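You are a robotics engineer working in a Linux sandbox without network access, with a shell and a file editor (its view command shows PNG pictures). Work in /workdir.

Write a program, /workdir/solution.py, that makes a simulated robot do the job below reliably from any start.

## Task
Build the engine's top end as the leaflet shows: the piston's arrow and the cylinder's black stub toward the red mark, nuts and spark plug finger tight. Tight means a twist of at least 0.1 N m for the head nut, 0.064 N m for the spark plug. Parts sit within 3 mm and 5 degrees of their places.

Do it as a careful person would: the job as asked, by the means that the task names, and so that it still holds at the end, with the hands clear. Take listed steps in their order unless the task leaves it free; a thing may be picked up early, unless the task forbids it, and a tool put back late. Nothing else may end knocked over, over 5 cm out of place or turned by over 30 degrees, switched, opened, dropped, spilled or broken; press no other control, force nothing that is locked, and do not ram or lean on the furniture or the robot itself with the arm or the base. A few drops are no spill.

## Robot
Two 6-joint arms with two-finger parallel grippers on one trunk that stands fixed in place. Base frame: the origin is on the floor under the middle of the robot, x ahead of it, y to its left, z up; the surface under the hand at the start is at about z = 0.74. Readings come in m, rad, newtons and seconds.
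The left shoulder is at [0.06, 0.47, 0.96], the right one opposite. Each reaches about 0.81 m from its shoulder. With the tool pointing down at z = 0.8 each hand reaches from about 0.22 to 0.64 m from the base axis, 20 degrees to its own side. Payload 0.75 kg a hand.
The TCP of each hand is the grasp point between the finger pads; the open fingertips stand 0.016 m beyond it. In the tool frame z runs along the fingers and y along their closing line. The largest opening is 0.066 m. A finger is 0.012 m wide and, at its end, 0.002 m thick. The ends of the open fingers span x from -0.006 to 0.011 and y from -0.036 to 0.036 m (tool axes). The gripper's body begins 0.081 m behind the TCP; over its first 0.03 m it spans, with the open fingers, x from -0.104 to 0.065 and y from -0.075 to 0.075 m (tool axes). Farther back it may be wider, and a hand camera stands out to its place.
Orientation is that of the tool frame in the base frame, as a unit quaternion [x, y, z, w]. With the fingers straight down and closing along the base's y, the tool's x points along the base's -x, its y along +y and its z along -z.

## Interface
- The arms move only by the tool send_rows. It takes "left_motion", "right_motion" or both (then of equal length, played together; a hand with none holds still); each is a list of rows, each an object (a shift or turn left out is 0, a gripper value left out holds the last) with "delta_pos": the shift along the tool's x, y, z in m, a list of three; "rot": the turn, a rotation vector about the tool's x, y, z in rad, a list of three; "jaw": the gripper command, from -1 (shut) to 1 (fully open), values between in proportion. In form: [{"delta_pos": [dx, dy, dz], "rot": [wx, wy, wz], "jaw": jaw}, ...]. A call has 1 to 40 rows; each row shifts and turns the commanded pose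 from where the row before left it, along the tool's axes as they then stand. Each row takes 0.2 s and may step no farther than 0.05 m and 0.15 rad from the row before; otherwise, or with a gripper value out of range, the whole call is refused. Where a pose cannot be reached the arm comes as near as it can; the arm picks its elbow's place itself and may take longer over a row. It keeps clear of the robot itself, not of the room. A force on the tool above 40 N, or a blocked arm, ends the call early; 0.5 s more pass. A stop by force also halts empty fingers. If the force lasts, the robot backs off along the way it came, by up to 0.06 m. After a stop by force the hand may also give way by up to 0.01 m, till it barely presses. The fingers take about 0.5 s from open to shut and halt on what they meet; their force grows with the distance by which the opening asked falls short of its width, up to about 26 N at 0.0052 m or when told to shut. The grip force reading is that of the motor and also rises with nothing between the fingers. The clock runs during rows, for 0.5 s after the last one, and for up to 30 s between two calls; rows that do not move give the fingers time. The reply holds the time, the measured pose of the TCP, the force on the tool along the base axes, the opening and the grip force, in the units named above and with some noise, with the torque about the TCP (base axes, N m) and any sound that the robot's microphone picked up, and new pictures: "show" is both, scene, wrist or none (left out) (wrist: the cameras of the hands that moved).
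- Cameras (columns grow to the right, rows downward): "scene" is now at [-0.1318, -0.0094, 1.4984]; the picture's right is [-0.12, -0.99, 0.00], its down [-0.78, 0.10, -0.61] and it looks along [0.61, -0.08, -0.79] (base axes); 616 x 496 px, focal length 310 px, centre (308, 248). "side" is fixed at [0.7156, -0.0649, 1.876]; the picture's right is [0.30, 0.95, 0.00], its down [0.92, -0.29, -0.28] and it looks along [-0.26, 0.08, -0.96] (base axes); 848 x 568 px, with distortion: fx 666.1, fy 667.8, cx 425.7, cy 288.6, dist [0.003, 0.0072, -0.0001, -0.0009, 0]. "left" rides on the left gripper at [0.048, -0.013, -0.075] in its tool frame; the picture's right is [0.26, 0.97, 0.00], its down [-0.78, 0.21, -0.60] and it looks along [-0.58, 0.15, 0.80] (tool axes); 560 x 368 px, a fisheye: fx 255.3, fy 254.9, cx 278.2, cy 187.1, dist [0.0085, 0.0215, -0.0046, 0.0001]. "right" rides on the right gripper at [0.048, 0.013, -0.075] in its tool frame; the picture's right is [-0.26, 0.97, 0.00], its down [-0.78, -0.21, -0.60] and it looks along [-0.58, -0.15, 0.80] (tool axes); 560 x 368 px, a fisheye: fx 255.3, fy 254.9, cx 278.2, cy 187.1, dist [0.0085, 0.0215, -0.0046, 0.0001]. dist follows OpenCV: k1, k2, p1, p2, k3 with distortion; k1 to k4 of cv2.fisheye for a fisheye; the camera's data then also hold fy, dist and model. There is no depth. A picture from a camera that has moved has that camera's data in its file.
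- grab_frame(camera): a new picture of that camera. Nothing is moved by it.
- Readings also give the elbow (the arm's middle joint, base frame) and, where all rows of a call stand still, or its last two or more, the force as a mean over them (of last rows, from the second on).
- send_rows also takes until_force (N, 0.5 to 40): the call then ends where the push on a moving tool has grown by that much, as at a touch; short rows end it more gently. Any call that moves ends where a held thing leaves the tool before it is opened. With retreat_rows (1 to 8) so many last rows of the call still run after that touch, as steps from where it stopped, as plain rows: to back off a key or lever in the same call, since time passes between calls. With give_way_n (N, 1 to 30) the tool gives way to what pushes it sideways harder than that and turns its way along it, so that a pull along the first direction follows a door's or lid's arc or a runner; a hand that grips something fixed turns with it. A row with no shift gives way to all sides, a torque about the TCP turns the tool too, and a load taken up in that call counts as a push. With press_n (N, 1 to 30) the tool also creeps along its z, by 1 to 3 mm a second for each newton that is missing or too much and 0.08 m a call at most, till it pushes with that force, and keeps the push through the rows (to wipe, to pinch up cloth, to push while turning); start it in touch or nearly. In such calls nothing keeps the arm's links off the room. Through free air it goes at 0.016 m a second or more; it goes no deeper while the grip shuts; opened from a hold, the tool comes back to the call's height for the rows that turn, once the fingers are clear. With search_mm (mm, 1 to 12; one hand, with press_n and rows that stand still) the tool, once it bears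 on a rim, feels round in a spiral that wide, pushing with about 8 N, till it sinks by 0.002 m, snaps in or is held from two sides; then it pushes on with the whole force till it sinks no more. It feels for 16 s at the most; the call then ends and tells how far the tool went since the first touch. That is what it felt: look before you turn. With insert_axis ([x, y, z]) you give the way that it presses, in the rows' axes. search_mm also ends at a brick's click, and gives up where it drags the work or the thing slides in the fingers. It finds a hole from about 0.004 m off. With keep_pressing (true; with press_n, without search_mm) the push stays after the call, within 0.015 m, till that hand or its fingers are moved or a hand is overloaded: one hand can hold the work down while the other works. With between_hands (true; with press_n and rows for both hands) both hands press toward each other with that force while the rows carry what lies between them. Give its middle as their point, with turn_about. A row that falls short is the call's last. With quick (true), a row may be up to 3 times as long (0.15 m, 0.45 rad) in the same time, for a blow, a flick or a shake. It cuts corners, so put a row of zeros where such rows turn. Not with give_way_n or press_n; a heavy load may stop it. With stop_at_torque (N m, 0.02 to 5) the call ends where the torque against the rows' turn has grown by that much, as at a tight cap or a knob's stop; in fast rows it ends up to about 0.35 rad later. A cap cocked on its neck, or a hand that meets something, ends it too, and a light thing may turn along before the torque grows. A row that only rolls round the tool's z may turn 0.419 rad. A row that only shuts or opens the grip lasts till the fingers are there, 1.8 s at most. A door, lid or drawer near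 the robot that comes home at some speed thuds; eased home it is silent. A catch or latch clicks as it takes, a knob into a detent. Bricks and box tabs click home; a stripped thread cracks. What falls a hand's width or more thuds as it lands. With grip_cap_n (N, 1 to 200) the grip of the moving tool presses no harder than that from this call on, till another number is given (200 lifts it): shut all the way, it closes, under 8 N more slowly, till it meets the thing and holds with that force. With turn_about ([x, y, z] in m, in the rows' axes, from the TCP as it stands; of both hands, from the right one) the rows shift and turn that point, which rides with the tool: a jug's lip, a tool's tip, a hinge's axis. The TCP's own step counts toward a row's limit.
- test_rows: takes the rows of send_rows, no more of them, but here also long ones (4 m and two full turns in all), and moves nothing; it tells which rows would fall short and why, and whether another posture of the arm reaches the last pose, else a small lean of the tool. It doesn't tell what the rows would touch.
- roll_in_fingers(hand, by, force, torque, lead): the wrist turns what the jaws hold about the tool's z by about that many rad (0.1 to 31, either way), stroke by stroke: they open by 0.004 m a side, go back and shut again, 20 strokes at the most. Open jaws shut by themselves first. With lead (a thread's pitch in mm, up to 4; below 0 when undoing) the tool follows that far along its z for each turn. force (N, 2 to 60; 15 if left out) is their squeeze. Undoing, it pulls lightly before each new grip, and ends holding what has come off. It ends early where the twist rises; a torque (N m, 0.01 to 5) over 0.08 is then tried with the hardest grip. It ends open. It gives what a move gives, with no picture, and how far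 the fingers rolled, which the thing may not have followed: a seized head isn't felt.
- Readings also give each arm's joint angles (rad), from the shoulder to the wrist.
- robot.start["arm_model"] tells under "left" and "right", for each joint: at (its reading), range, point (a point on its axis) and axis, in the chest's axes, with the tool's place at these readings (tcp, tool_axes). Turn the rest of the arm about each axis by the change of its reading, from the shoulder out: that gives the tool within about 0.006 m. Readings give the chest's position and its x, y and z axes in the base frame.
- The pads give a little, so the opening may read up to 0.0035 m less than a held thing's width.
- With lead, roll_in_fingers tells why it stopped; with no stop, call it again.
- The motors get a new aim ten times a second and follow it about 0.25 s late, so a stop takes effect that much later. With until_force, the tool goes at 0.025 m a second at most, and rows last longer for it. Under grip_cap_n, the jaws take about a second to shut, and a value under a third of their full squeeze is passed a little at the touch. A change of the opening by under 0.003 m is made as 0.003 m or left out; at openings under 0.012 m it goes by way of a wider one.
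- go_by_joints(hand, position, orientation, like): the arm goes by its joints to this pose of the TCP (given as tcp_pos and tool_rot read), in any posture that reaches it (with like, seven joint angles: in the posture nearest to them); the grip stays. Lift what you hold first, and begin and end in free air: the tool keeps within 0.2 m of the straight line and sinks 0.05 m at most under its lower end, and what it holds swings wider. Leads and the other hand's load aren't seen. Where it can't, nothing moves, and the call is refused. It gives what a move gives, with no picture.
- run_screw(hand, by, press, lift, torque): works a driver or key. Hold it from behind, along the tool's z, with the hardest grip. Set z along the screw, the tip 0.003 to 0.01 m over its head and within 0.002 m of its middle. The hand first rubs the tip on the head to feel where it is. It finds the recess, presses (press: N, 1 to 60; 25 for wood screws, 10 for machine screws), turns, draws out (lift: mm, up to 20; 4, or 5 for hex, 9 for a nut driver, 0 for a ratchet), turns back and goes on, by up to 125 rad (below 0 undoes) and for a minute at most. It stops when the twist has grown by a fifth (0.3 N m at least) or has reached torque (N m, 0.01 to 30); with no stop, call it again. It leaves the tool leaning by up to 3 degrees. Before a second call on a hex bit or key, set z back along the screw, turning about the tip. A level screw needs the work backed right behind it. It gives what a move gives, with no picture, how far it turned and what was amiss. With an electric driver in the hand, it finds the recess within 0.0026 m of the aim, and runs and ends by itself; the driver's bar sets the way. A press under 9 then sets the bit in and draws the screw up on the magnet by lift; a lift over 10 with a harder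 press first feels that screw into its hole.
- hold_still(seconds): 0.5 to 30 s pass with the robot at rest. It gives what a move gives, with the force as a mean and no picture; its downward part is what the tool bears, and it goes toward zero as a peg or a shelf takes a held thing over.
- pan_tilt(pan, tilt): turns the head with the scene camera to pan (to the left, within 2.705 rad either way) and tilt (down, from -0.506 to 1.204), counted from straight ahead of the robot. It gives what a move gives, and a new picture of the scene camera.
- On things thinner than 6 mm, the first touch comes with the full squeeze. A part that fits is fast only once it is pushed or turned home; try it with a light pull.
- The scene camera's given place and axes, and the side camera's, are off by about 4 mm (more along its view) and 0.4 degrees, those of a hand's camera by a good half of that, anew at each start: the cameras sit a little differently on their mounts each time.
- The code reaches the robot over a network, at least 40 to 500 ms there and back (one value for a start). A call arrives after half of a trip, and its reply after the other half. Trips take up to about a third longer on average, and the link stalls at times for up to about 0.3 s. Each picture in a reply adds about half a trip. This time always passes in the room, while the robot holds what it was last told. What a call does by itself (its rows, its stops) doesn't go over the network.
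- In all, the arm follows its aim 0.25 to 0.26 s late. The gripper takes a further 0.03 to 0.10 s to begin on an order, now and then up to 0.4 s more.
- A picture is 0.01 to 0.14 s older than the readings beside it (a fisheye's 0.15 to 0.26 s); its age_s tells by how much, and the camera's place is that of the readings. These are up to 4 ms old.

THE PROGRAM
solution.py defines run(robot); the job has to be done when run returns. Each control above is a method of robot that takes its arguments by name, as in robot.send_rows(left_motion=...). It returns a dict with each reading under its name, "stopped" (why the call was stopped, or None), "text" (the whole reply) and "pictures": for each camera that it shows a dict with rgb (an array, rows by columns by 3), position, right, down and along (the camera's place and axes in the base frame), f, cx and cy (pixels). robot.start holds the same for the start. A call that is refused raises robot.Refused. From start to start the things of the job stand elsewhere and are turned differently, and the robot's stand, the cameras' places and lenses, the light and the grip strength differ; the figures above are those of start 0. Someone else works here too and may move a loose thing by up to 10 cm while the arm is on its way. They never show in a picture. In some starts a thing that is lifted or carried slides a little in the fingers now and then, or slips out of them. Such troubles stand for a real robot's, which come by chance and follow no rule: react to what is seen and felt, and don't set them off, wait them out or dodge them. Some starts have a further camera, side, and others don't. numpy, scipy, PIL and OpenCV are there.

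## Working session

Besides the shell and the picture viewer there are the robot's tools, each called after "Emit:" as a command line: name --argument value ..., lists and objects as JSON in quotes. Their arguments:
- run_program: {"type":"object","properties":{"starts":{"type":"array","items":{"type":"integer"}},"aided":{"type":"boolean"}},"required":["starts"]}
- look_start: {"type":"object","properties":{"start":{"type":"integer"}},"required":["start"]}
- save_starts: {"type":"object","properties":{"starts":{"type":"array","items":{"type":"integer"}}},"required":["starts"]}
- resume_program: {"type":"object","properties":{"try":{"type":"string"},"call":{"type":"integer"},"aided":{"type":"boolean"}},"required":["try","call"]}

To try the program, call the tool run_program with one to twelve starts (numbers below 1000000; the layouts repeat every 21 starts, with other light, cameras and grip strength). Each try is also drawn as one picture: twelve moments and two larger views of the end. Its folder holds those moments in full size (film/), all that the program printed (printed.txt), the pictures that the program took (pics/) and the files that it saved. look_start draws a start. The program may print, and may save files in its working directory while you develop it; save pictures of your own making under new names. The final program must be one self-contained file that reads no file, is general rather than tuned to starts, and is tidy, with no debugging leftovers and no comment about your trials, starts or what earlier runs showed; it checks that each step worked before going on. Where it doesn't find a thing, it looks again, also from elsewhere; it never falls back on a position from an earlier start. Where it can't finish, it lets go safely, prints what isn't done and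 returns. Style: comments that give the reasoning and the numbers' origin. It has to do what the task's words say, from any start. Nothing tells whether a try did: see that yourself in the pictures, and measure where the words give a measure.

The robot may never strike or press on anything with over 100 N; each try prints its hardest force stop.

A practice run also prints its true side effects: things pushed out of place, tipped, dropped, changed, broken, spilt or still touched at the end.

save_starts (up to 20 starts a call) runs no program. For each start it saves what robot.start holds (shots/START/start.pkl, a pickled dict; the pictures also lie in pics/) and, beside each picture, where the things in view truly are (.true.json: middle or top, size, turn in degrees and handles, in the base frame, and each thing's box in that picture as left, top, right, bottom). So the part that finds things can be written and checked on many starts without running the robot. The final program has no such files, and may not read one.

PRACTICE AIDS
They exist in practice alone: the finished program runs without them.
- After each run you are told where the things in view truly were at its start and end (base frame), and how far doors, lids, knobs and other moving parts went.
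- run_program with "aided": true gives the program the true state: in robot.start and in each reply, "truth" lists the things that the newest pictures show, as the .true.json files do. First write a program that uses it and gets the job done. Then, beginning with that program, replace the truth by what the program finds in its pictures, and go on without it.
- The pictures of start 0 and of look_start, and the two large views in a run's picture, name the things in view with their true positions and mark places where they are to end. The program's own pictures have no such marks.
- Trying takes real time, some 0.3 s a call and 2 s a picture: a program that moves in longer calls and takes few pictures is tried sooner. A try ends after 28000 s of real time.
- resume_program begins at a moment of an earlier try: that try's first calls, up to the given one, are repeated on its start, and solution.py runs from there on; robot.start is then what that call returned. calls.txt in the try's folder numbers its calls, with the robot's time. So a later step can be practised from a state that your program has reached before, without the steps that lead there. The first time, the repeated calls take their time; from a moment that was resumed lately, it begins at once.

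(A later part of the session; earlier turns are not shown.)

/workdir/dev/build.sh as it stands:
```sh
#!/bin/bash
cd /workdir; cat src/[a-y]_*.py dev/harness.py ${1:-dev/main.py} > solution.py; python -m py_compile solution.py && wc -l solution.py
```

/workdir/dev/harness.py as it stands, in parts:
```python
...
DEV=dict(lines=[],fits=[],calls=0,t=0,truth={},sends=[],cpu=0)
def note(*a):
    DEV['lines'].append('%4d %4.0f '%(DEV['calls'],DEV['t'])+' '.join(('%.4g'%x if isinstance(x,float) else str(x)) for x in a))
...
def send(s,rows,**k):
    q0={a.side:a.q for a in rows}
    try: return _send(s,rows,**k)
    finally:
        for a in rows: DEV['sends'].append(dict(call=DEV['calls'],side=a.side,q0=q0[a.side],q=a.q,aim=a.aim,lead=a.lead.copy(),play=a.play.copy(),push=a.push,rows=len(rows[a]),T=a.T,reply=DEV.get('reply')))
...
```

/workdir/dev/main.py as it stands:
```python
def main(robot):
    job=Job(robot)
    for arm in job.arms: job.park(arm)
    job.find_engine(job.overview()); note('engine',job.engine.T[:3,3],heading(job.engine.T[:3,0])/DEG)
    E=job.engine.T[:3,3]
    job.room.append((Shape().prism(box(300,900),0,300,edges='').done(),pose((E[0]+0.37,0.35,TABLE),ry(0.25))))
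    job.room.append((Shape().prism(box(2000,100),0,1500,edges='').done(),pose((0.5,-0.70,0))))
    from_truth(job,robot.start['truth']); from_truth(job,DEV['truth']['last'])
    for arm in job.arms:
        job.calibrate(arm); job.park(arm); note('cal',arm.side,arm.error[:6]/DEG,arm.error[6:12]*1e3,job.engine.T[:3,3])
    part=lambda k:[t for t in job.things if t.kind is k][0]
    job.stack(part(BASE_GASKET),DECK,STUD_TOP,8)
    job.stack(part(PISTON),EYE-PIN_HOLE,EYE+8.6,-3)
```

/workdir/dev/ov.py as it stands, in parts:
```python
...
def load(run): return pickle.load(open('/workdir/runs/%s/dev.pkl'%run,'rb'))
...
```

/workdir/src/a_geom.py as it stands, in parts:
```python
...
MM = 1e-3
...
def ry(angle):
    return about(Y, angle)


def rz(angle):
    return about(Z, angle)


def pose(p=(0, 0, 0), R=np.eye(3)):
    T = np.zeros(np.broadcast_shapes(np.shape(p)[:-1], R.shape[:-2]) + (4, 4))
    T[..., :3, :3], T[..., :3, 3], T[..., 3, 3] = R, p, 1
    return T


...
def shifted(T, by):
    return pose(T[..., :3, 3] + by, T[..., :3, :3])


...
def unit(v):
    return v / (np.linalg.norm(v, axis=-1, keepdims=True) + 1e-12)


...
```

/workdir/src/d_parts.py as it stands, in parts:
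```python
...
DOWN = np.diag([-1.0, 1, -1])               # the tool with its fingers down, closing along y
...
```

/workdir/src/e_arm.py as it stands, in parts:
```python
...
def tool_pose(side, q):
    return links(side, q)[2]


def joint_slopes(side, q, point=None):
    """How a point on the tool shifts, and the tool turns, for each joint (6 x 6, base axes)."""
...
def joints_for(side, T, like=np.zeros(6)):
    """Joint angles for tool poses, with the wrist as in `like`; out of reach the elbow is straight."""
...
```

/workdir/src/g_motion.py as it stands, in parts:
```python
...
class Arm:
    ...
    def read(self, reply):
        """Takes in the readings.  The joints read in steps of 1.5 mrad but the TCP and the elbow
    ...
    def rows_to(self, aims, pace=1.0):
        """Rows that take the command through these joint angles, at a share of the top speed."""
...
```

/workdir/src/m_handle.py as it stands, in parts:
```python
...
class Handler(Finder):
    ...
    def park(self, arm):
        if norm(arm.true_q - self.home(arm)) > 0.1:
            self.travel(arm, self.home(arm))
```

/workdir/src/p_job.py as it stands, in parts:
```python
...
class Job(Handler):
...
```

```bash
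cd /workdir; cat > dev/m_resp.py <<'EOF'
def main(robot):
    job=Job(robot); arm=job.right
    job.park(job.left)
    P=pose((0.46,-0.06,0.99),rz(0.8)@ry(-0.45)@DOWN)
    q0=joints_for('right',P)
    job.send({arm:arm.rows_to([q0])+[{}]*3})
    def go(q): job.send({arm:arm.rows_to([q])+[{}]*3})
    u=unit(np.array([0.4,0.41,0]))
    at=lambda d: joints_for('right',shifted(P,u*d*MM))
    note('E1')
    for k in range(6): go(at(-30)); go(at(0))
    note('E1b')
    for k in range(10): go(at(-30)); go(at(0.3*k))
    note('E2')
    for k in range(8): go(at(2.7+0.01*(k+1)))
    note('E3')
    for k in range(36): go(at(3+0.3*k))
    note('E4')
    go(arm.aim+np.eye(6)[4]*0.03)
    for k in range(36): go(arm.aim+np.eye(6)[4]*0.001)
    note('E5')
    for k in [-30,0]+list(0.5*np.arange(1,25)):
        T=tool_pose('right',at(k)); q=arm.q
        try: r=robot.go_by_joints(hand='right',position=T[:3,3].tolist(),orientation=Rotation.from_matrix(T[:3,:3]).as_quat().tolist())
        except robot.Refused as e: note(str(e)); break
        arm.aim=at(k); job.send({arm:[{}]*2}); DEV['sends'][-1]['q0']=q
EOF
dev/build.sh dev/m_resp.py
```

```text
1668 solution.py
```

Emit:
run_program --starts '[13,0]' --aided true

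```text
start 13: the program ran to its end; ended at 225 s after 167 calls; force stops 0; side effects: none; picture: runs/008_start13/film.png
truly, at the start (base frame, m): piston middle [0.537, 0.071, 0.757], turned 78.0 degrees; wrist pin middle [0.405, 0.183, 0.766], turned -95.0 degrees; green base gasket middle [0.412, 0.303, 0.763], turned -95.0 degrees; finned cylinder middle [0.318, 0.032, 0.767], turned 98.0 degrees; copper head gasket middle [0.468, -0.221, 0.763], turned -80.0 degrees; cylinder head middle [0.31, -0.155, 0.751], turned 102.0 degrees; head nut middle [0.369, -0.267, 0.748], turned -37.0 degrees; head nut middle [0.374, -0.166, 0.748], turned 30.0 degrees; head nut middle [0.465, -0.419, 0.748], turned 0.0 degrees; head nut middle [0.287, -0.466, 0.748], turned 121.0 degrees; spark plug middle [0.592, -0.402, 0.748], turned -66.0 degrees; head parts board middle [0.532, -0.27, 0.753], turned -80.0 degrees; piston parts board middle [0.462, 0.238, 0.752], turned -95.0 degrees
truly, at the end (base frame, m): piston middle [0.537, 0.071, 0.757], turned 78.0 degrees; wrist pin middle [0.405, 0.183, 0.766], turned -95.0 degrees; green base gasket middle [0.412, 0.303, 0.763], turned -95.0 degrees; finned cylinder middle [0.318, 0.032, 0.767], turned 98.0 degrees; copper head gasket middle [0.468, -0.221, 0.763], turned -80.0 degrees; cylinder head middle [0.31, -0.155, 0.751], turned 102.0 degrees; head nut middle [0.369, -0.267, 0.748], turned -37.0 degrees; head nut middle [0.374, -0.166, 0.748], turned 30.0 degrees; head nut middle [0.465, -0.419, 0.748], turned 0.0 degrees; head nut middle [0.287, -0.466, 0.748], turned 121.0 degrees; spark plug middle [0.592, -0.402, 0.748], turned -66.0 degrees; head parts board middle [0.532, -0.27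, 0.753], turned -80.0 degrees; top end leaflet middle [0.705, 0.114, 0.873], turned -86.0 degrees; piston parts board middle [0.462, 0.238, 0.752], turned -95.0 degrees
 167  224 END cpu 0.8943

start 0: the program ran to its end; ended at 209 s after 167 calls; force stops 0; side effects: none; picture: runs/008_start0/film.png
truly, at the start (base frame, m): piston middle [0.623, 0.086, 0.757], turned 2.0 degrees; wrist pin middle [0.37, 0.187, 0.766], turned -89.0 degrees; green base gasket middle [0.365, 0.307, 0.763], turned -89.0 degrees; finned cylinder middle [0.565, 0.273, 0.772], turned -53.0 degrees; copper head gasket middle [0.481, -0.289, 0.763], turned -67.0 degrees; cylinder head middle [0.56, -0.207, 0.761], turned -33.0 degrees; head nut middle [0.322, -0.069, 0.748], turned 29.0 degrees; head nut middle [0.682, -0.305, 0.748], turned -70.0 degrees; head nut middle [0.417, 0.0, 0.756], turned 157.0 degrees; head nut middle [0.474, -0.446, 0.748], turned -158.0 degrees; spark plug middle [0.291, -0.333, 0.748], turned -49.0 degrees; piston parts board middle [0.421, 0.248, 0.752], turned -89.0 degrees; head parts board middle [0.555, -0.322, 0.753], turned -67.0 degrees
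truly, at the end (base frame, m): piston middle [0.623, 0.086, 0.757], turned 2.0 degrees; wrist pin middle [0.37, 0.187, 0.766], turned -89.0 degrees; green base gasket middle [0.365, 0.307, 0.763], turned -89.0 degrees; finned cylinder middle [0.565, 0.273, 0.772], turned -53.0 degrees; copper head gasket middle [0.481, -0.289, 0.763], turned -67.0 degrees; cylinder head middle [0.56, -0.207, 0.761], turned -33.0 degrees; head nut middle [0.322, -0.069, 0.748], turned 29.0 degrees; head nut middle [0.682, -0.305, 0.748], turned -70.0 degrees; head nut middle [0.417, 0.0, 0.756], turned 157.0 degrees; head nut middle [0.474, -0.446, 0.748], turned -158.0 degrees; spark plug middle [0.291, -0.333, 0.748], turned -49.0 degrees; piston parts board middle [0.421, 0.248, 0.752], turned -89.0 degrees; head parts board middle [0.555, -0.322, 0.753], turned -67.0 degrees; top end leaflet middle [0.793, 0.208, 0.873], turned -83.0 degrees
 167  209 END cpu 0.8715
```

```bash
cd /workdir; cat > /tmp/a.py <<'EOF'
exec(open('/workdir/dev/ov.py').read().split("if __name__")[0])
f=lambda v,p='%5.1f':' '.join(p%x for x in v)
S=[[s for s in load(r)['sends'] if s['side']=='right'] for r in ('008_start13','008_start0')]
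for a,b,a0 in zip(S[0][1:],S[1][1:],S[0]):
        if a['call']<35 and a['call']%2: continue
        o=[]
        for s in (a,b):
            r=s['reply']; J=joint_slopes('right',s['q']); t5=-J[3:,4]@r['right_ft_torque']
            o.append(f((s['q']-s['q0'])[[1,2,4]]*1e3,'%4.1f')+' lag '+f((s['aim']-s['q'])[[1,2,4]]*1e3)+' %5.2f'%t5)
        print(a['call'],' | '.join(o))
EOF
cat runs/008_start13/notes.txt | cut -c1-200 | head -20; python /tmp/a.py
```

```text
   2    6 E1
  14   23 E1b
  34   53 E2
  42   65 E3
  78  118 E4
 115  173 E5
 167  224 END cpu 0.8943
4 76.2 -162.7 56.2 lag   3.9   3.1  -7.7  0.37 | 75.6 -167.1 59.5 lag   3.4  -2.0  -0.2  0.42
6 71.7 -157.2 56.4 lag   4.1  -0.7  -5.2  0.37 | 73.3 -162.2 56.2 lag   7.0  -9.8   4.1  0.44
8 71.2 -154.7 54.4 lag   1.7   1.4  -4.0  0.37 | 67.7 -152.6 53.4 lag  12.0 -14.7   3.5  0.36
10 69.5 -158.2 57.9 lag   1.0   4.0  -5.5  0.34 | 75.2 -162.8 55.4 lag  11.5 -13.7   3.4  0.46
12 73.3 -156.8 55.0 lag   1.2  -0.4  -3.1  0.36 | 74.6 -159.0 53.1 lag   9.9  -9.5   0.8  0.48
14 67.8 -147.3 48.9 lag   6.2 -15.0   8.2  0.37 | 68.3 -154.5 54.4 lag  16.7 -17.5   0.7  0.48
16 71.7 -158.7 58.6 lag   8.6 -14.1   4.4  0.35 | 76.6 -169.0 60.4 lag   6.7  -0.1  -5.2  0.46
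18 76.6 -165.6 61.2 lag   8.0 -11.8   1.7  0.34 | 74.7 -160.7 53.6 lag   7.2  -4.4  -1.4  0.45
20 75.7 -166.1 62.2 lag   5.9  -6.1  -2.1  0.35 | 71.9 -155.8 51.1 lag   9.5 -11.6   4.3  0.45
22 72.9 -161.9 58.5 lag   6.8  -5.8  -2.0  0.38 | 77.3 -172.8 63.2 lag   5.0  -1.5  -1.9  0.42
24 72.9 -157.3 55.2 lag   5.9  -8.4   0.4  0.35 | 79.7 -173.4 62.0 lag  -0.2   8.9  -7.4  0.44
26 78.8 -170.9 61.6 lag   7.5  -5.1  -2.7  0.36 | 75.4 -163.5 56.4 lag   3.9  -0.2  -2.1  0.47
28 80.4 -174.7 63.1 lag   2.3   4.3  -6.7  0.37 | 74.1 -162.0 56.0 lag   8.7  -7.9   0.6  0.37
30 83.7 -178.5 64.5 lag  -0.4   5.9  -6.2  0.37 | 78.1 -173.0 63.3 lag   8.9  -2.7  -5.4  0.45
32 84.6 -183.4 68.3 lag  -0.5  12.1 -12.4  0.36 | 76.0 -162.4 55.8 lag  10.6 -10.2   0.1  0.35
34 85.2 -178.7 64.4 lag  -5.7  16.6 -11.4  0.31 | 83.4 -175.0 59.6 lag   8.3  -9.6   2.1  0.42
35  0.8 -1.3  0.2 lag  -6.5  17.9 -11.6  0.33 |  0.5 -1.6  1.5 lag   7.8  -8.0   0.7  0.43
36  0.4 -1.1  0.3 lag  -6.9  18.9 -11.8  0.30 |  0.0 -0.3 -0.2 lag   7.8  -7.8   0.8  0.35
37  0.1 -0.8  1.0 lag  -7.0  19.6 -12.9  0.30 |  1.2 -1.9  0.6 lag   6.7  -6.0   0.3  0.33
38  0.2 -0.6  0.1 lag  -7.1  20.2 -12.9  0.26 |  0.1 -0.3 -0.3 lag   6.7  -5.7   0.6  0.28
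39  0.0 -0.4 -0.2 lag  -7.1  20.6 -12.7  0.21 |  0.1 -0.2 -0.2 lag   6.6  -5.6   0.8  0.29
40  0.5 -1.0  0.5 lag  -7.5  21.5 -13.2  0.24 |  0.5 -0.8  0.5 lag   6.1  -4.9   0.3  0.27
41  0.1  0.0 -0.2 lag  -7.6  21.4 -13.0  0.17 |  0.1 -0.1 -0.1 lag   6.1  -4.9   0.4  0.22
42  0.1  0.0 -0.2 lag  -7.7  21.3 -12.8  0.16 |  0.2 -0.5  1.0 lag   5.9  -4.4  -0.6  0.22
43  0.7 -0.8  0.1 lag  -7.5  20.7 -12.4  0.11 |  0.3 -0.8  0.5 lag   6.5  -5.1  -0.6  0.44
44  0.3 -0.2  0.1 lag  -6.7  19.0 -11.7  0.16 |  2.6 -4.9  1.7 lag   5.0  -2.1  -1.5  0.42
45  1.1 -1.4  0.8 lag  -6.6  18.5 -11.7  0.13 | -0.0 -0.4 -0.1 lag   6.2  -3.7  -0.7  0.39
46  0.3  0.6 -0.2 lag  -5.8  15.9 -10.8  0.03 |  0.7 -1.4  0.4 lag   6.7  -4.2  -0.3  0.37
47  0.1  0.3 -0.0 lag  -4.7  13.7 -10.0 -0.01 |  0.1 -0.3  0.8 lag   7.8  -5.8  -0.4  0.41
48  0.0  0.9 -0.9 lag  -3.6  10.9  -8.3 -0.40 |  4.5 -8.9  4.4 lag   4.5   1.2  -4.0  0.43
49  0.8 -0.5  1.1 lag  -3.3   9.4  -8.6 -0.12 |  0.6 -0.9  0.1 lag   5.1   0.1  -3.3  0.19
50  0.1 -0.1 -0.1 lag  -2.1   7.6  -7.8  0.31 |  0.1 -0.1 -0.1 lag   6.2  -1.7  -2.4  0.16
51  0.3 -0.4 -0.1 lag  -1.3   6.0  -6.9  0.25 |  0.1 -0.1 -0.2 lag   7.2  -3.5  -1.4  0.33
52  0.3 -0.9  0.5 lag  -0.4   5.1  -6.7  0.22 |  3.8 -3.2  1.3 lag   4.7  -2.2  -2.0  0.32
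53  0.1  0.0 -0.2 lag   0.7   3.1  -5.7  0.19 | -0.0 -0.4 -0.3 lag   5.8  -3.7  -0.9  0.26
54  0.1 -0.1 -0.1 lag   1.8   1.2  -4.9  0.19 |  0.3 -1.0  0.4 lag   6.7  -4.7  -0.5  0.18
55  0.3 -1.4  1.8 lag   2.6   0.7  -5.9  0.33 |  0.0 -0.3 -0.1 lag   7.8  -6.3   0.3  0.32
56  0.1 -0.9  0.1 lag   3.7  -0.4  -5.3  0.29 |  2.2 -7.7  6.1 lag   6.8  -0.6  -5.0  0.45
57  0.1 -0.7  0.2 lag   4.8  -1.6  -4.7  0.28 |  0.2 -1.0  0.8 lag   7.9  -1.5  -5.0  0.42
58  0.1 -0.4 -0.8 lag   5.9  -3.2  -3.1  0.23 |  0.8 -1.5  0.6 lag   8.3  -1.9  -4.8  0.37
59  0.3 -1.0  0.4 lag   6.7  -4.1  -2.7  0.26 |  3.0 -1.8 -0.7 lag   6.4  -2.1  -3.4  0.37
60  4.4 -6.3  2.8 lag   3.6   0.2  -4.6  0.25 |  1.7 -3.6  1.7 lag   5.9  -0.5  -4.3  0.42
61 -0.1 -0.5  1.9 lag   4.8  -1.3  -5.8  0.37 |  0.1 -1.3  0.6 lag   7.0  -1.1  -4.0  0.39
62  0.9 -1.1  0.1 lag   5.1  -2.1  -5.1  0.21 |  3.1 -6.3  3.9 lag   5.1   3.2  -7.2  0.48
63  4.4 -6.6  2.2 lag   1.9   2.5  -6.5  0.36 |  0.6 -1.1 -0.0 lag   5.7   2.4  -6.4  0.42
64  0.2 -1.0  1.4 lag   2.9   1.5  -7.2  0.34 |  0.1 -0.1 -0.2 lag   6.8   0.5  -5.4  0.25
65  0.3 -1.2  0.3 lag   3.8   0.7  -6.7  0.32 |  3.9 -4.9  1.4 lag   4.1   3.5  -6.0  0.42
66  1.0 -1.5 -0.2 lag   4.0   0.2  -5.7  0.32 |  0.2 -1.0  1.5 lag   5.1   2.5  -6.7  0.43
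67  0.4 -0.8 -0.3 lag   4.8  -1.0  -4.7  0.26 |  1.4 -4.2  2.3 lag   4.9   4.7  -8.1  0.45
68  0.4 -1.2  0.8 lag   5.6  -1.8  -4.6  0.21 |  3.2 -1.9  0.4 lag   2.9   4.6  -7.8  0.35
69  3.9 -6.2  2.6 lag   2.9   2.4  -6.5  0.33 |  0.0 -0.4 -0.2 lag   4.1   3.1  -6.8  0.33
70  0.0 -1.4  2.1 lag   4.1   1.8  -7.8  0.37 |  2.2 -3.6  1.6 lag   3.1   4.7  -7.5  0.42
71  1.7 -2.3  0.1 lag   3.6   2.2  -7.1  0.32 |  0.5 -1.4  0.5 lag   3.8   4.1  -7.2  0.39
72  0.2 -1.1  1.3 lag   4.5   1.2  -7.6  0.29 |  0.1 -0.1 -0.2 lag   4.9   2.2  -6.2  0.36
73  0.9 -2.2  2.0 lag   4.9   1.4  -8.7  0.35 |  3.5 -2.3  0.5 lag   2.6   2.5  -5.9  0.29
74  5.1 -6.5  0.2 lag   1.0   5.9  -8.1  0.32 |  0.8 -1.7  0.5 lag   3.1   2.2  -5.6  0.32
75  0.2 -1.2  0.9 lag   2.1   5.1  -8.2  0.30 |  0.9 -3.9  2.2 lag   3.4   4.1  -7.0  0.42
76  0.7 -1.5  0.3 lag   2.5   4.5  -7.6  0.29 |  0.4 -1.7  1.5 lag   4.3   3.7  -7.7  0.42
77  0.0 -0.3 -0.2 lag   3.7   2.8  -6.6  0.29 |  2.9 -4.8  1.8 lag   2.6   6.5  -8.6  0.37
78  0.9 -1.4  0.5 lag   4.1   2.1  -6.3  0.37 |  0.6 -1.5  0.4 lag   3.3   6.0  -8.2  0.42
79 -0.2 -1.6 32.8 lag   4.3   3.8  -9.1  0.38 | -0.0 -0.4 27.6 lag   3.3   6.3  -5.8  0.34
80  0.6 -1.3  0.1 lag   3.7   5.1  -8.2  0.22 |  0.9 -1.4  2.0 lag   2.4   7.7  -6.8  0.44
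81  0.1 -0.3 -0.3 lag   3.6   5.4  -7.0  0.18 |  0.1 -0.1 -0.1 lag   2.4   7.7  -5.7  0.41
82  1.3 -1.6  0.8 lag   2.3   7.1  -6.8 -0.20 |  1.7 -4.4  6.9 lag   0.7  12.2 -11.6  0.40
83 -0.0  1.0 -0.8 lag   2.4   6.0  -5.0 -0.18 |  0.4 -1.5  1.6 lag   0.3  13.7 -12.2  0.36
84  0.4 -0.1  0.2 lag   1.9   6.1  -4.2 -0.16 |  0.2  0.1  0.1 lag   0.0  13.5 -11.3  0.01
85  2.1 -3.5  7.0 lag  -0.2   9.7 -10.2  0.36 |  0.3 -0.1 -0.1 lag  -0.2  13.7 -10.2  0.01
86  0.1 -0.5 -0.0 lag  -0.3  10.2  -9.2  0.33 |  0.2  0.4 -0.1 lag  -0.4  13.3  -9.1  0.05
87  0.1 -0.8 -0.1 lag  -0.4  11.0  -8.0  0.29 | -0.2  2.1 -1.7 lag  -0.2  11.2  -6.5 -0.34
88  0.2 -0.1  0.0 lag  -0.6  11.1  -7.1  0.06 |  0.3  0.1  2.1 lag  -0.5  11.1  -7.6  0.42
89  0.1  0.3 -0.0 lag  -0.7  10.8  -6.1  0.11 |  0.5 -1.2  1.6 lag  -1.0  12.3  -8.2  0.41
90  0.2  0.2 -0.1 lag  -0.9  10.5  -4.9  0.09 | -0.3  1.0 -0.5 lag  -0.8  11.4  -6.7  0.06
91  1.4  1.3  1.3 lag  -2.3   9.3  -5.2 -0.37 |  0.2  0.6  0.3 lag  -1.0  10.8  -6.0  0.18
92 -0.1  1.3 -0.7 lag  -2.3   8.0  -3.6 -0.30 |  0.7  0.4 -0.1 lag  -1.7  10.4  -4.9  0.13
93  0.0  0.2  0.0 lag  -2.3   7.8  -2.6  0.32 |  0.0  1.0  0.0 lag  -1.7   9.3  -3.9 -0.11
94  0.1 -0.1 -0.1 lag  -2.3   7.9  -1.5 -0.08 |  0.6 -0.6  7.1 lag  -2.3  10.0 -10.0  0.45
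95 -0.0 -0.3 11.7 lag  -2.3   8.2 -12.2  0.37 |  0.2 -0.4  0.3 lag  -2.5  10.4  -9.3  0.40
96  0.3 -1.2 -0.1 lag  -2.6   9.3 -11.0  0.35 | -0.0  0.4 -0.4 lag  -2.4  10.0  -7.8  0.11
97  0.0 -0.3 -0.0 lag  -2.6   9.6 -10.0  0.06 |  0.1  0.3 -0.0 lag  -2.5   9.7  -6.8  0.14
98  0.1  0.1 -0.1 lag  -2.7   9.5  -9.0 -0.16 | -0.2  1.9 -0.2 lag  -2.4   7.8  -5.6 -0.20
99  0.1  0.3  0.6 lag  -2.8   9.2  -8.5  0.33 |  0.3  0.5  0.5 lag  -2.6   7.2  -5.1 -0.18
100  0.3 -0.3  0.1 lag  -3.1   9.5  -7.6  0.31 | -0.1  1.1 -0.7 lag  -2.5   6.1  -3.4 -0.20
101  0.3 -0.8  1.2 lag  -3.4  10.3  -7.9  0.23 |  0.1  0.3 -0.0 lag  -2.6   5.8  -2.3 -0.18
102  0.8 -0.6  0.4 lag  -4.2  10.9  -7.2  0.15 |  0.1  1.0 -0.7 lag  -2.7   4.9  -0.7 -0.16
103  0.1  0.7 -0.1 lag  -4.3  10.2  -6.1 -0.20 |  0.5 -7.0 15.8 lag  -3.2  11.9 -15.4  0.42
104  0.8 -0.2  0.6 lag  -5.0  10.4  -5.7 -0.18 |  0.8 -1.4 -0.1 lag  -4.1  13.3 -14.3  0.10
105  0.1  0.3  0.4 lag  -5.1  10.1  -5.1  0.34 |  0.1  0.1 -0.1 lag  -4.1  13.2 -13.3  0.01
106  0.0  0.0  0.0 lag  -5.1  10.1  -4.1  0.32 |  0.1  0.1  0.3 lag  -4.3  13.1 -12.6  0.01
107  0.1  0.5  0.0 lag  -5.2   9.6  -3.1  0.02 |  0.1  0.1 -0.1 lag  -4.3  13.0 -11.5 -0.01
108  0.0  1.2 -0.6 lag  -5.3   8.4  -1.5  0.15 |  0.5 -0.4  0.1 lag  -4.9  13.4 -10.7  0.01
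109  0.1 -0.3  1.3 lag  -5.3   8.7  -1.8  0.33 |  0.1  0.1 -0.1 lag  -4.9  13.3  -9.6 -0.01
110  0.3 -0.2  0.1 lag  -5.7   8.9  -0.8  0.06 |  0.1  0.0 -0.2 lag  -5.1  13.2  -8.4  0.00
111  0.2  0.4  0.4 lag  -5.9   8.4  -0.3  0.03 |  0.1  0.1 -0.1 lag  -5.2  13.1  -7.4 -0.06
112  0.1  0.2  9.1 lag  -5.9   8.3  -8.4  0.36 |  0.1  3.7  0.1 lag  -5.3   9.5  -6.4 -0.32
113  0.0 -0.0 -0.0 lag  -5.9   8.3  -7.3  0.37 |  0.3 -0.4  2.3 lag  -5.5   9.9  -7.7  0.47
114 -0.1  0.1  0.1 lag  -5.9   8.2  -6.5  0.28 |  0.1 -0.3  0.5 lag  -5.6  10.2  -7.2  0.39
115  0.2 -1.1  3.3 lag  -6.1   9.4  -8.8  0.39 |  0.2 -0.4  0.2 lag  -5.8  10.6  -6.4  0.39
117 -123.6 265.9 -162.6 lag -44.7   3.9 -10.5 -0.40 | -127.5 277.4 -169.1 lag -40.4  -6.3  -1.7 -0.50
119 72.8 -159.2 56.7 lag  -8.5  -9.6  -3.4  0.34 | 72.4 -161.3 54.7 lag  -3.8 -17.8   7.4  0.43
121  0.2 -0.8  0.6 lag  -6.8 -11.9  -2.8  0.35 |  5.1 -6.2  3.2 lag  -7.0 -14.7   5.4  0.40
123  4.2 -6.3  1.8 lag  -9.1  -8.7  -3.4  0.25 |  0.3 -1.0 -0.1 lag  -5.4 -16.8   6.7  0.36
125  0.7 -2.1  1.5 lag  -7.9  -9.7  -3.7  0.25 |  0.5 -2.8  1.4 lag  -4.0 -17.2   6.4  0.40
127  4.1 -6.7  2.5 lag -10.1  -6.2  -5.0  0.30 |  2.4 -2.2  1.4 lag  -4.4 -18.1   6.2  0.37
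129  0.5 -1.4  0.3 lag  -8.6  -7.9  -4.0  0.31 |  3.8 -7.6  2.5 lag  -6.3 -13.7   4.9  0.44
131  0.7 -0.9 -0.5 lag  -7.4 -10.2  -2.3  0.26 |  1.0 -1.7  0.9 lag  -5.4 -15.1   5.2  0.36
133  4.7 -6.7  2.8 lag -10.2  -6.6  -3.9  0.35 |  0.3 -1.0  0.4 lag  -3.8 -17.3   6.1  0.35
135  0.2 -0.9 -0.4 lag  -8.4  -8.9  -2.3  0.30 |  1.3 -0.6 -0.1 lag  -3.1 -19.9   7.4  0.47
137  1.4 -2.2  0.7 lag  -7.8  -9.9  -1.7  0.25 |  5.4 -9.3  4.2 lag  -6.6 -13.7   4.5  0.44
139  2.8 -4.3  3.3 lag  -8.7  -8.9  -3.7  0.33 |  0.1 -1.0  1.0 lag  -4.8 -16.0   4.7  0.39
141  2.9 -6.9  3.2 lag  -9.6  -5.1  -5.6  0.21 |  0.1 -0.6 -0.2 lag  -2.9 -18.6   6.2  0.34
143  1.3 -1.7  0.4 lag  -9.0  -6.6  -4.7 -0.01 |  2.6 -3.0  1.0 lag  -3.6 -18.8   6.5  0.43
145  0.3 -0.2 -0.2 lag  -7.4  -9.7  -3.2 -0.01 |  3.0 -7.4  2.2 lag  -4.7 -14.6   5.5  0.40
147  4.7 -8.0  3.9 lag -10.1  -5.0  -5.9  0.30 |  1.6 -2.9  1.9 lag  -4.3 -15.0   4.9  0.37
149  0.4 -0.5 -0.2 lag  -8.6  -7.7  -4.4 -0.01 |  2.4 -3.2  0.7 lag  -4.8 -15.0   5.4  0.41
151  2.2 -1.1 -0.5 lag  -8.8  -9.9  -2.6  0.20 |  0.3 -1.2  0.3 lag  -3.1 -17.1   6.4  0.41
153  2.2 -3.4  2.4 lag  -9.0  -9.8  -3.6  0.35 |  2.8 -3.0  1.2 lag  -4.0 -17.4   6.5  0.44
155  3.6 -7.5  3.7 lag -10.6  -5.6  -6.0  0.06 |  1.1 -1.9  0.6 lag  -3.1 -18.7   7.2  0.37
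157  0.6 -1.0  0.3 lag  -9.2  -7.9  -5.0  0.05 |  2.8 -5.0  2.2 lag  -3.9 -17.0   6.3  0.45
159  4.0 -5.2  0.9 lag -11.2  -6.1  -4.6  0.31 |  0.7 -1.1  0.0 lag  -2.7 -19.2   7.6  0.39
161  0.8 -1.8  0.1 lag -10.0  -7.6  -3.4  0.28 |  6.4 -8.6  2.3 lag  -7.1 -13.9   6.6  0.44
163  0.1 -0.7  0.2 lag  -8.1 -10.2  -2.3  0.25 |  0.5 -1.6  1.5 lag  -5.6 -15.6   6.5  0.42
165  2.5 -4.2  2.2 lag  -8.6  -9.4  -3.1  0.36 |  0.4 -0.9  0.3 lag  -4.0 -18.0   7.5  0.35
167  0.5 -0.8  0.6 lag  -7.0 -12.0  -2.3  0.28 |  3.2 -6.0  3.3 lag  -5.2 -15.4   5.6  0.45
```

```bash
cd /workdir; cat > /tmp/a.py <<'EOF'
exec(open('/workdir/dev/ov.py').read().split("if __name__")[0])
f=lambda v,p='%5.1f':' '.join(p%x for x in v)
S=[[s for s in load(r)['sends'] if s['side']=='right'] for r in ('008_start13','008_start0')]
for a,b in zip(S[0][1:],S[1][1:]):
        if a['call']>34: continue
        o=[]
        for s in (a,b):
            A=tool_pose('right',s['aim']); Q=tool_pose('right',s['q'])
            o.append('lag '+f((s['aim']-s['q'])*1e3)+' xyz '+f(np.r_[Q[:3,3]-A[:3,3]]*1e3)+' t %.1f'%s['reply']['t'])
        print(a['call'],' | '.join(o))
EOF
python /tmp/a.py
```

```text
3 lag   1.4 -28.8  13.2   3.5 -15.3   1.2 xyz   1.7  -0.2 -11.9 t 7.0 | lag   2.2 -30.0   3.6  -0.3  -4.5   3.4 xyz   1.3  -0.3 -15.3 t 6.5
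4 lag   2.9   3.9   3.1   2.3  -7.7   4.3 xyz   0.9  -2.1   2.8 t 8.5 | lag   1.5   3.4  -2.0   0.5  -0.2   1.9 xyz   0.3  -1.0   1.1 t 7.9
5 lag   0.9 -33.0  14.9   3.1 -12.6   1.1 xyz   2.1   0.7 -13.4 t 10.0 | lag  -0.6 -28.6   0.8  -0.5  -3.5   1.9 xyz  -0.2   0.4 -15.5 t 9.3
6 lag   2.7   4.1  -0.7   2.3  -5.2   4.0 xyz   0.5  -2.2   1.7 t 11.4 | lag  -1.4   7.0  -9.8   1.2   4.1   0.4 xyz  -1.5  -0.7   0.6 t 10.7
7 lag   1.8 -36.0  19.5   2.7 -13.5   1.5 xyz   3.1   1.1 -13.4 t 12.9 | lag  -0.9 -29.2   5.4  -0.5  -7.0   1.9 xyz   0.1   0.9 -14.4 t 12.1
8 lag   1.8   1.7   1.4   2.7  -4.0   3.3 xyz   0.7  -1.4   1.2 t 14.4 | lag  -1.6  12.0 -14.7   1.5   3.5   0.3 xyz  -2.5  -1.6   1.5 t 13.5
9 lag   1.1 -38.4  18.6   2.9 -11.5   1.1 xyz   3.0   1.5 -14.8 t 15.9 | lag  -0.4 -22.2  -3.8  -0.4  -5.1   2.0 xyz  -1.1  -0.7 -13.9 t 14.8
10 lag   1.5   1.0   4.0   2.7  -5.5   3.8 xyz   0.8  -1.1   1.6 t 17.4 | lag  -0.3  11.5 -13.7   1.2   3.4   2.1 xyz  -1.8  -1.9   1.6 t 16.2
11 lag  -0.3 -34.4  15.5   3.6 -12.0  -0.2 xyz   1.9   1.3 -13.8 t 18.9 | lag   0.9 -24.4   4.2  -0.2  -9.9   3.8 xyz   0.2  -0.5 -12.5 t 17.6
12 lag   1.1   1.2  -0.4   2.8  -3.1   3.5 xyz   0.3  -1.2   0.3 t 20.4 | lag  -0.9   9.9  -9.5   1.6   0.8   1.8 xyz  -1.7  -1.4   2.1 t 19.0
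13 lag  -0.0 -34.9  10.5   3.4  -6.7   1.3 xyz   1.8   1.1 -15.6 t 21.9 | lag  -1.9 -23.9   0.7  -0.6  -8.7  -0.6 xyz  -1.4   0.2 -13.4 t 20.6
14 lag   1.0   6.2 -15.0   2.5   8.2   3.7 xyz  -0.6  -2.0  -1.5 t 23.3 | lag  -3.2  16.7 -17.5   1.0   0.7  -1.7 xyz  -4.0  -1.8   2.9 t 22.0
15 lag  -0.5 -28.6  -0.1   3.8  -0.9   0.1 xyz   0.6   0.1 -15.6 t 24.8 | lag  -2.1 -25.5   3.6   0.0  -8.7  -0.7 xyz  -0.9   0.7 -13.2 t 23.4
16 lag   1.4   8.6 -14.1   0.7   4.4   4.1 xyz  -1.1  -2.4  -0.1 t 26.3 | lag  -2.7   6.7  -0.1   0.8  -5.2  -1.2 xyz  -1.9   0.2   3.4 t 24.8
17 lag   0.5 -25.6  -2.8   2.8  -1.7   1.9 xyz   0.3  -0.8 -15.1 t 27.7 | lag  -1.9 -28.1   9.5  -0.6 -12.4  -0.6 xyz  -0.4   1.3 -12.7 t 26.2
18 lag   1.2   8.0 -11.8   1.7   1.7   3.7 xyz  -1.0  -2.4   0.1 t 29.2 | lag  -0.8   7.2  -4.4   0.8  -1.4   2.0 xyz  -1.2  -0.8   2.3 t 27.6
19 lag  -1.3 -29.6   4.3   3.1  -5.1  -0.4 xyz   0.4   0.7 -14.9 t 30.7 | lag   0.2 -29.8   9.0  -0.0  -9.9   2.1 xyz   0.8   0.6 -13.6 t 28.9
20 lag  -0.6   5.9  -6.1   2.6  -2.1   1.6 xyz  -1.2  -1.4   0.8 t 32.2 | lag  -0.5   9.5 -11.6   1.1   4.3   1.3 xyz  -1.5  -1.3   1.3 t 30.3
21 lag  -1.2 -32.7  10.6   3.2  -9.5  -0.3 xyz   1.0   1.2 -14.5 t 33.7 | lag  -0.2 -30.0   4.1   0.3  -4.7   2.1 xyz   0.5   0.6 -15.2 t 31.7
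22 lag  -0.4   6.8  -5.8   2.4  -2.0   1.7 xyz  -1.1  -1.4   1.5 t 35.2 | lag  -0.3   5.0  -1.5   0.7  -1.9   1.6 xyz  -0.6  -0.5   2.1 t 33.1
23 lag  -1.3 -34.6  14.5   3.3 -11.1  -0.4 xyz   1.4   1.7 -14.2 t 36.7 | lag   0.4 -34.1  15.8  -0.1 -12.2   3.6 xyz   1.8   1.5 -13.6 t 34.5
24 lag   0.0   5.9  -8.4   1.7   0.4   2.0 xyz  -1.1  -1.5   0.2 t 38.1 | lag  -0.1  -0.2   8.9   0.8  -7.4   1.4 xyz   0.4   0.3   2.7 t 35.9
25 lag  -1.2 -28.3   6.0   3.5  -8.6  -0.4 xyz   0.3   0.4 -13.8 t 39.6 | lag   2.1 -35.4  18.5  -0.7 -13.2   5.6 xyz   2.7   1.2 -13.4 t 37.3
26 lag  -0.0   7.5  -5.1   1.6  -2.7   2.2 xyz  -1.1  -1.5   2.1 t 41.1 | lag   2.1   3.9  -0.2  -1.0  -2.1   3.9 xyz   0.4  -1.1   2.0 t 38.8
27 lag  -0.7 -33.2  13.6   3.3 -11.8   0.0 xyz   1.4   1.2 -13.9 t 42.6 | lag   3.2 -33.0  14.2  -1.1 -11.6   5.9 xyz   2.5   0.3 -13.5 t 40.1
28 lag   0.4   2.3   4.3   1.2  -6.7   3.1 xyz   0.0  -0.6   2.4 t 44.0 | lag   1.8   8.7  -7.9  -0.3   0.6   4.3 xyz  -0.5  -2.0   2.0 t 41.5
29 lag  -0.8 -33.7  13.3   3.1 -10.7   1.4 xyz   1.4   1.4 -14.2 t 45.5 | lag   2.1 -29.9  10.2  -0.8 -11.0   5.6 xyz   1.5   0.1 -13.3 t 42.9
30 lag   0.9  -0.4   5.9   1.4  -6.2   3.8 xyz   0.6  -0.4   1.5 t 47.0 | lag   0.2   8.9  -2.7  -0.9  -5.4   1.9 xyz  -1.3  -1.3   3.6 t 44.3
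31 lag  -0.5 -34.1  16.6   3.0 -13.7   1.3 xyz   1.7   1.4 -13.4 t 48.5 | lag   1.1 -31.5  15.2  -1.4 -13.8   3.9 xyz   1.5   1.0 -12.5 t 45.7
32 lag   1.3  -0.5  12.1   1.5 -12.4   3.9 xyz   1.0  -0.5   3.3 t 50.0 | lag  -0.2  10.6 -10.2  -0.8   0.1   1.6 xyz  -1.9  -1.6   2.2 t 47.1
33 lag  -0.6 -39.9  27.7   3.5 -17.4   1.5 xyz   3.2   2.9 -12.7 t 51.4 | lag   0.4 -27.6   5.2  -0.4  -8.7   3.6 xyz   0.3   0.1 -13.8 t 48.5
34 lag   1.1  -5.7  16.6   1.2 -11.4   3.9 xyz   1.7   0.6   2.1 t 52.9 | lag  -0.7   8.3  -9.6  -0.4   2.1   2.0 xyz  -1.6  -1.0   1.3 t 49.8
```

```bash
cd /workdir; cat > dev/m_resp.py <<'EOF'
def main(robot):
    job=Job(robot); arm=job.right
    job.park(job.left)
    P=pose((0.46,-0.06,0.99),rz(0.8)@ry(-0.45)@DOWN)
    q0=joints_for('right',P)
    job.send({arm:arm.rows_to([q0])+[{}]*3})
    u=unit(np.array([0.4,0.41,0]))
    at=lambda d,z=0: joints_for('right',shifted(P,u*d*MM+Z*z*MM))
    def go(*qs,tag=None,**k):
        job.send({arm:arm.rows_to(qs)+[{}]*3},**k); DEV['sends'][-1]['tag']=tag
    def byj(q,tag=None):
        T=tool_pose('right',q); q0=arm.q
        robot.go_by_joints(hand='right',position=T[:3,3].tolist(),orientation=Rotation.from_matrix(T[:3,:3]).as_quat().tolist())
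        arm.aim=q; job.send({arm:[{}]*2}); DEV['sends'][-1]['q0']=q0; DEV['sends'][-1]['tag']=tag
    go(at(-70)); go(at(-40))
    for k in range(12): go(at(-37+3*k),tag='G1 3mm')
    go(at(-70)); go(at(-40))
    for k in range(12): go(*[at(-40+3*k+0.3*(i+1)) for i in range(10)],tag='G2 10x.3')
    for k in range(8): go(at(-30)); go(at(-3),*[at(-3+0.15*(i+1)) for i in range(20)],tag='G3 +20x.15')
    for k in range(8): go(at(-30)); go(*[at(-30+3*(i+1)) for i in range(10)],tag='G5 10x3')
    for k in range(8): go(at(-30)); go(at(0),tag='G6 until',until_force=40)
    for k in range(8): byj(at(-30)); byj(at(0),tag='G4 byj')
    for k in range(8): go(at(-30)); byj(at(0),tag='G7 row,byj')
    for k in range(8): go(at(-30),at(0),tag='G8 both in one')
EOF
dev/build.sh dev/m_resp.py; cat > /tmp/a.py <<'EOF'
exec(open('/workdir/dev/ov.py').read().split("if __name__")[0])
f=lambda v,p='%5.1f':' '.join(p%x for x in v)
S=[[s for s in load(r)['sends'] if s['side']=='right'] for r in ('009_start13','009_start0')]
for a,b in zip(S[0][1:],S[1][1:]):
        if not a.get('tag'): continue
        o=[]
        for s in (a,b):
            A=tool_pose('right',s['aim']); Q=tool_pose('right',s['q'])
            o.append(f(np.r_[Q[:3,3]-A[:3,3]]*1e3,'%4.1f'))
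        print(a['tag'],' | '.join(o))
EOF
```

```text
1666 solution.py
```

Emit:
run_program --starts '[13,0]' --aided true

```text
start 13: the program ran to its end; ended at 271 s after 142 calls; force stops 0; side effects: none; picture: runs/009_start13/film.png
truly, at the start (base frame, m): piston middle [0.537, 0.071, 0.757], turned 78.0 degrees; wrist pin middle [0.405, 0.183, 0.766], turned -95.0 degrees; green base gasket middle [0.412, 0.303, 0.763], turned -95.0 degrees; finned cylinder middle [0.318, 0.032, 0.767], turned 98.0 degrees; copper head gasket middle [0.468, -0.221, 0.763], turned -80.0 degrees; cylinder head middle [0.31, -0.155, 0.751], turned 102.0 degrees; head nut middle [0.369, -0.267, 0.748], turned -37.0 degrees; head nut middle [0.374, -0.166, 0.748], turned 30.0 degrees; head nut middle [0.465, -0.419, 0.748], turned 0.0 degrees; head nut middle [0.287, -0.466, 0.748], turned 121.0 degrees; spark plug middle [0.592, -0.402, 0.748], turned -66.0 degrees; head parts board middle [0.532, -0.27, 0.753], turned -80.0 degrees; piston parts board middle [0.462, 0.238, 0.752], turned -95.0 degrees
truly, at the end (base frame, m): piston middle [0.537, 0.071, 0.757], turned 78.0 degrees; wrist pin middle [0.405, 0.183, 0.766], turned -95.0 degrees; green base gasket middle [0.412, 0.303, 0.763], turned -95.0 degrees; finned cylinder middle [0.318, 0.032, 0.767], turned 98.0 degrees; copper head gasket middle [0.468, -0.221, 0.763], turned -80.0 degrees; cylinder head middle [0.31, -0.155, 0.751], turned 102.0 degrees; head nut middle [0.369, -0.267, 0.748], turned -37.0 degrees; head nut middle [0.374, -0.166, 0.748], turned 30.0 degrees; head nut middle [0.465, -0.419, 0.748], turned 0.0 degrees; head nut middle [0.287, -0.466, 0.748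], turned 121.0 degrees; spark plug middle [0.592, -0.402, 0.748], turned -66.0 degrees; head parts board middle [0.532, -0.27, 0.753], turned -80.0 degrees; top end leaflet middle [0.705, 0.114, 0.873], turned -86.0 degrees; piston parts board middle [0.462, 0.238, 0.752], turned -95.0 degrees
 142  271 END cpu 0.8717

start 0: the program ran to its end; ended at 258 s after 142 calls; force stops 0; side effects: none; picture: runs/009_start0/film.png
truly, at the start (base frame, m): piston middle [0.623, 0.086, 0.757], turned 2.0 degrees; wrist pin middle [0.37, 0.187, 0.766], turned -89.0 degrees; green base gasket middle [0.365, 0.307, 0.763], turned -89.0 degrees; finned cylinder middle [0.565, 0.273, 0.772], turned -53.0 degrees; copper head gasket middle [0.481, -0.289, 0.763], turned -67.0 degrees; cylinder head middle [0.56, -0.207, 0.761], turned -33.0 degrees; head nut middle [0.322, -0.069, 0.748], turned 29.0 degrees; head nut middle [0.682, -0.305, 0.748], turned -70.0 degrees; head nut middle [0.417, 0.0, 0.756], turned 157.0 degrees; head nut middle [0.474, -0.446, 0.748], turned -158.0 degrees; spark plug middle [0.291, -0.333, 0.748], turned -49.0 degrees; piston parts board middle [0.421, 0.248, 0.752], turned -89.0 degrees; head parts board middle [0.555, -0.322, 0.753], turned -67.0 degrees
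truly, at the end (base frame, m): piston middle [0.623, 0.086, 0.757], turned 2.0 degrees; wrist pin middle [0.37, 0.187, 0.766], turned -89.0 degrees; green base gasket middle [0.365, 0.307, 0.763], turned -89.0 degrees; finned cylinder middle [0.565, 0.273, 0.772], turned -53.0 degrees; copper head gasket middle [0.481, -0.289, 0.763], turned -67.0 degrees; cylinder head middle [0.56, -0.207, 0.761], turned -33.0 degrees; head nut middle [0.322, -0.069, 0.748], turned 29.0 degrees; head nut middle [0.682, -0.305, 0.748], turned -70.0 degrees; head nut middle [0.417, 0.0, 0.756], turned 157.0 degrees; head nut middle [0.474, -0.446, 0.748], turned -158.0 degrees; spark plug middle [0.291, -0.333, 0.748], turned -49.0 degrees; piston parts board middle [0.421, 0.248, 0.752], turned -89.0 degrees; head parts board middle [0.555, -0.322, 0.753], turned -67.0 degrees
 142  258 END cpu 0.8395
```

```bash
cd /workdir; cat runs/009_start13/notes.txt | cut -c1-200 | head -20; python /tmp/a.py
```

```text
 142  271 END cpu 0.8717
G1 3mm  0.7 -1.8  1.6 | -0.7 -2.1  2.2
G1 3mm  0.3 -2.1  1.7 | -0.6 -1.4  2.5
G1 3mm  0.7 -1.8  1.3 | -0.6 -1.4  2.2
G1 3mm  0.7 -1.8  1.6 | -0.9 -2.0  2.1
G1 3mm  0.9 -1.4  1.9 | -1.4 -2.0  2.0
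G1 3mm  0.4 -1.7  1.9 | -0.6 -1.2  2.3
G1 3mm  0.3 -2.0  2.0 | -0.7 -1.7  2.9
G1 3mm  0.1 -2.3  1.6 | -0.5 -1.1  2.9
G1 3mm  0.3 -1.8  1.8 | -1.6 -1.9  2.8
G1 3mm  0.0 -2.0  0.3 | -1.3 -1.6  2.5
G1 3mm -0.4 -2.3  0.9 | -1.3 -1.5  2.7
G1 3mm -0.5 -2.4  1.2 | -1.0 -0.8  3.0
G2 10x.3 -1.1 -1.2  1.9 | -0.7 -0.8  2.6
G2 10x.3 -1.0 -1.3  2.9 | -0.8 -1.0  3.2
G2 10x.3 -0.8 -1.3  2.4 | -1.3 -1.4  3.8
G2 10x.3 -0.5 -1.1  2.4 | -0.6 -0.3  4.1
G2 10x.3 -0.2 -0.5  4.0 | -0.6 -0.5  5.1
G2 10x.3 -0.2 -0.4  4.5 | -0.6 -0.6  4.9
G2 10x.3 -0.4 -1.0  4.2 | -0.4 -0.5  5.6
G2 10x.3 -0.3 -0.7  4.6 | -0.3 -0.3  5.4
G2 10x.3  0.1  0.3  5.4 | -0.1  0.0  6.2
G2 10x.3 -0.0 -0.4  6.0 |  0.0 -0.1  6.3
G2 10x.3 -0.0 -0.5  5.7 | -0.2 -0.2  6.8
G2 10x.3 -0.1 -0.4  5.9 | -0.0 -0.3  7.2
G3 +20x.15 -0.2 -0.4  4.9 | -0.5 -0.2  6.2
G3 +20x.15  0.3 -0.2  5.0 | -0.5 -0.1  5.4
G3 +20x.15 -0.4 -0.4  4.1 | -0.9 -0.8  4.9
G3 +20x.15 -0.7 -1.2  3.2 | -0.5  0.0  3.8
G3 +20x.15 -0.6 -0.7  1.9 | -1.0 -0.5  2.2
G3 +20x.15 -0.8 -0.9  0.7 | -1.2 -1.1  2.3
G3 +20x.15 -1.0 -1.9 -0.1 | -2.2 -1.4  0.7
G3 +20x.15 -1.5 -2.0 -1.2 | -1.9 -1.1  0.4
G5 10x3 -1.1 -1.9 -1.1 | -1.6 -1.8 -0.4
G5 10x3 -1.5 -1.9 -1.5 | -1.3 -1.7  0.1
G5 10x3 -1.2 -1.8 -1.6 | -1.2 -1.2 -0.1
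G5 10x3 -1.3 -1.5 -0.5 | -2.1 -1.4 -0.9
G5 10x3 -1.6 -1.7 -0.7 | -2.3 -1.4 -0.7
G5 10x3 -1.4 -1.6 -1.0 | -1.6 -1.2 -0.0
G5 10x3 -1.8 -1.6 -1.3 | -1.6 -1.3 -0.9
G5 10x3 -1.9 -1.8 -0.5 | -1.6 -0.9  0.2
G6 until -1.8 -1.8 -0.6 | -2.5 -1.8 -0.7
G6 until -2.0 -1.5 -0.9 | -2.0 -2.7  0.0
G6 until -2.9 -2.2 -0.4 | -0.8 -1.4 -0.4
G6 until -2.3 -1.5 -0.2 | -0.2 -0.5 -1.1
G6 until -2.5 -1.7  0.4 | -2.4 -1.5 -2.6
G6 until -1.8 -1.0 -1.5 | -2.1 -0.6 -3.5
G6 until -1.5 -0.9 -1.0 | -2.6 -1.5 -0.2
G6 until -1.9 -1.4 -1.3 | -2.1 -0.9 -0.1
G4 byj -2.1 -2.0 -8.4 | -2.1 -1.1 -8.2
G4 byj -1.5 -1.4 -9.0 | -2.1 -1.1 -9.0
G4 byj -1.7 -2.0 -8.2 | -1.9 -1.5 -8.6
G4 byj -1.6 -2.2 -8.9 | -1.9 -1.2 -8.8
G4 byj -1.7 -2.3 -8.2 | -2.1 -1.6 -8.3
G4 byj -1.3 -1.7 -8.6 | -1.9 -1.5 -8.5
G4 byj -1.4 -2.3 -8.5 | -1.8 -1.3 -8.8
G4 byj -1.2 -2.2 -8.5 | -1.8 -1.6 -8.7
G7 row,byj -1.4 -2.1 -8.3 | -1.8 -1.3 -8.7
G7 row,byj -1.3 -2.3 -8.8 | -1.9 -1.6 -8.2
G7 row,byj -1.7 -2.0 -8.1 | -2.1 -1.8 -8.3
G7 row,byj -1.3 -2.1 -8.7 | -1.7 -1.1 -8.5
G7 row,byj -1.2 -2.2 -8.6 | -1.9 -1.4 -8.1
G7 row,byj -1.3 -2.3 -8.8 | -1.9 -1.3 -8.5
G7 row,byj -1.4 -2.1 -8.9 | -2.0 -1.5 -8.7
G7 row,byj -1.4 -2.2 -8.8 | -2.0 -1.2 -8.6
G8 both in one -1.8 -2.4 -9.5 | -2.3 -1.7 -8.6
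G8 both in one -2.1 -2.6 -10.1 | -2.3 -1.7 -9.7
G8 both in one -1.5 -2.0 -8.3 | -2.7 -1.9 -9.0
G8 both in one -2.0 -2.3 -7.5 | -1.5 -1.4 -10.0
G8 both in one -1.5 -1.3 -9.7 | -0.9 -1.4 -10.1
G8 both in one -1.6 -1.3 -9.5 | -1.6 -2.1 -7.3
G8 both in one -1.8 -1.9 -8.3 | -1.6 -1.4 -7.9
G8 both in one -1.2 -1.3 -8.8 | -1.9 -2.0 -7.8
```

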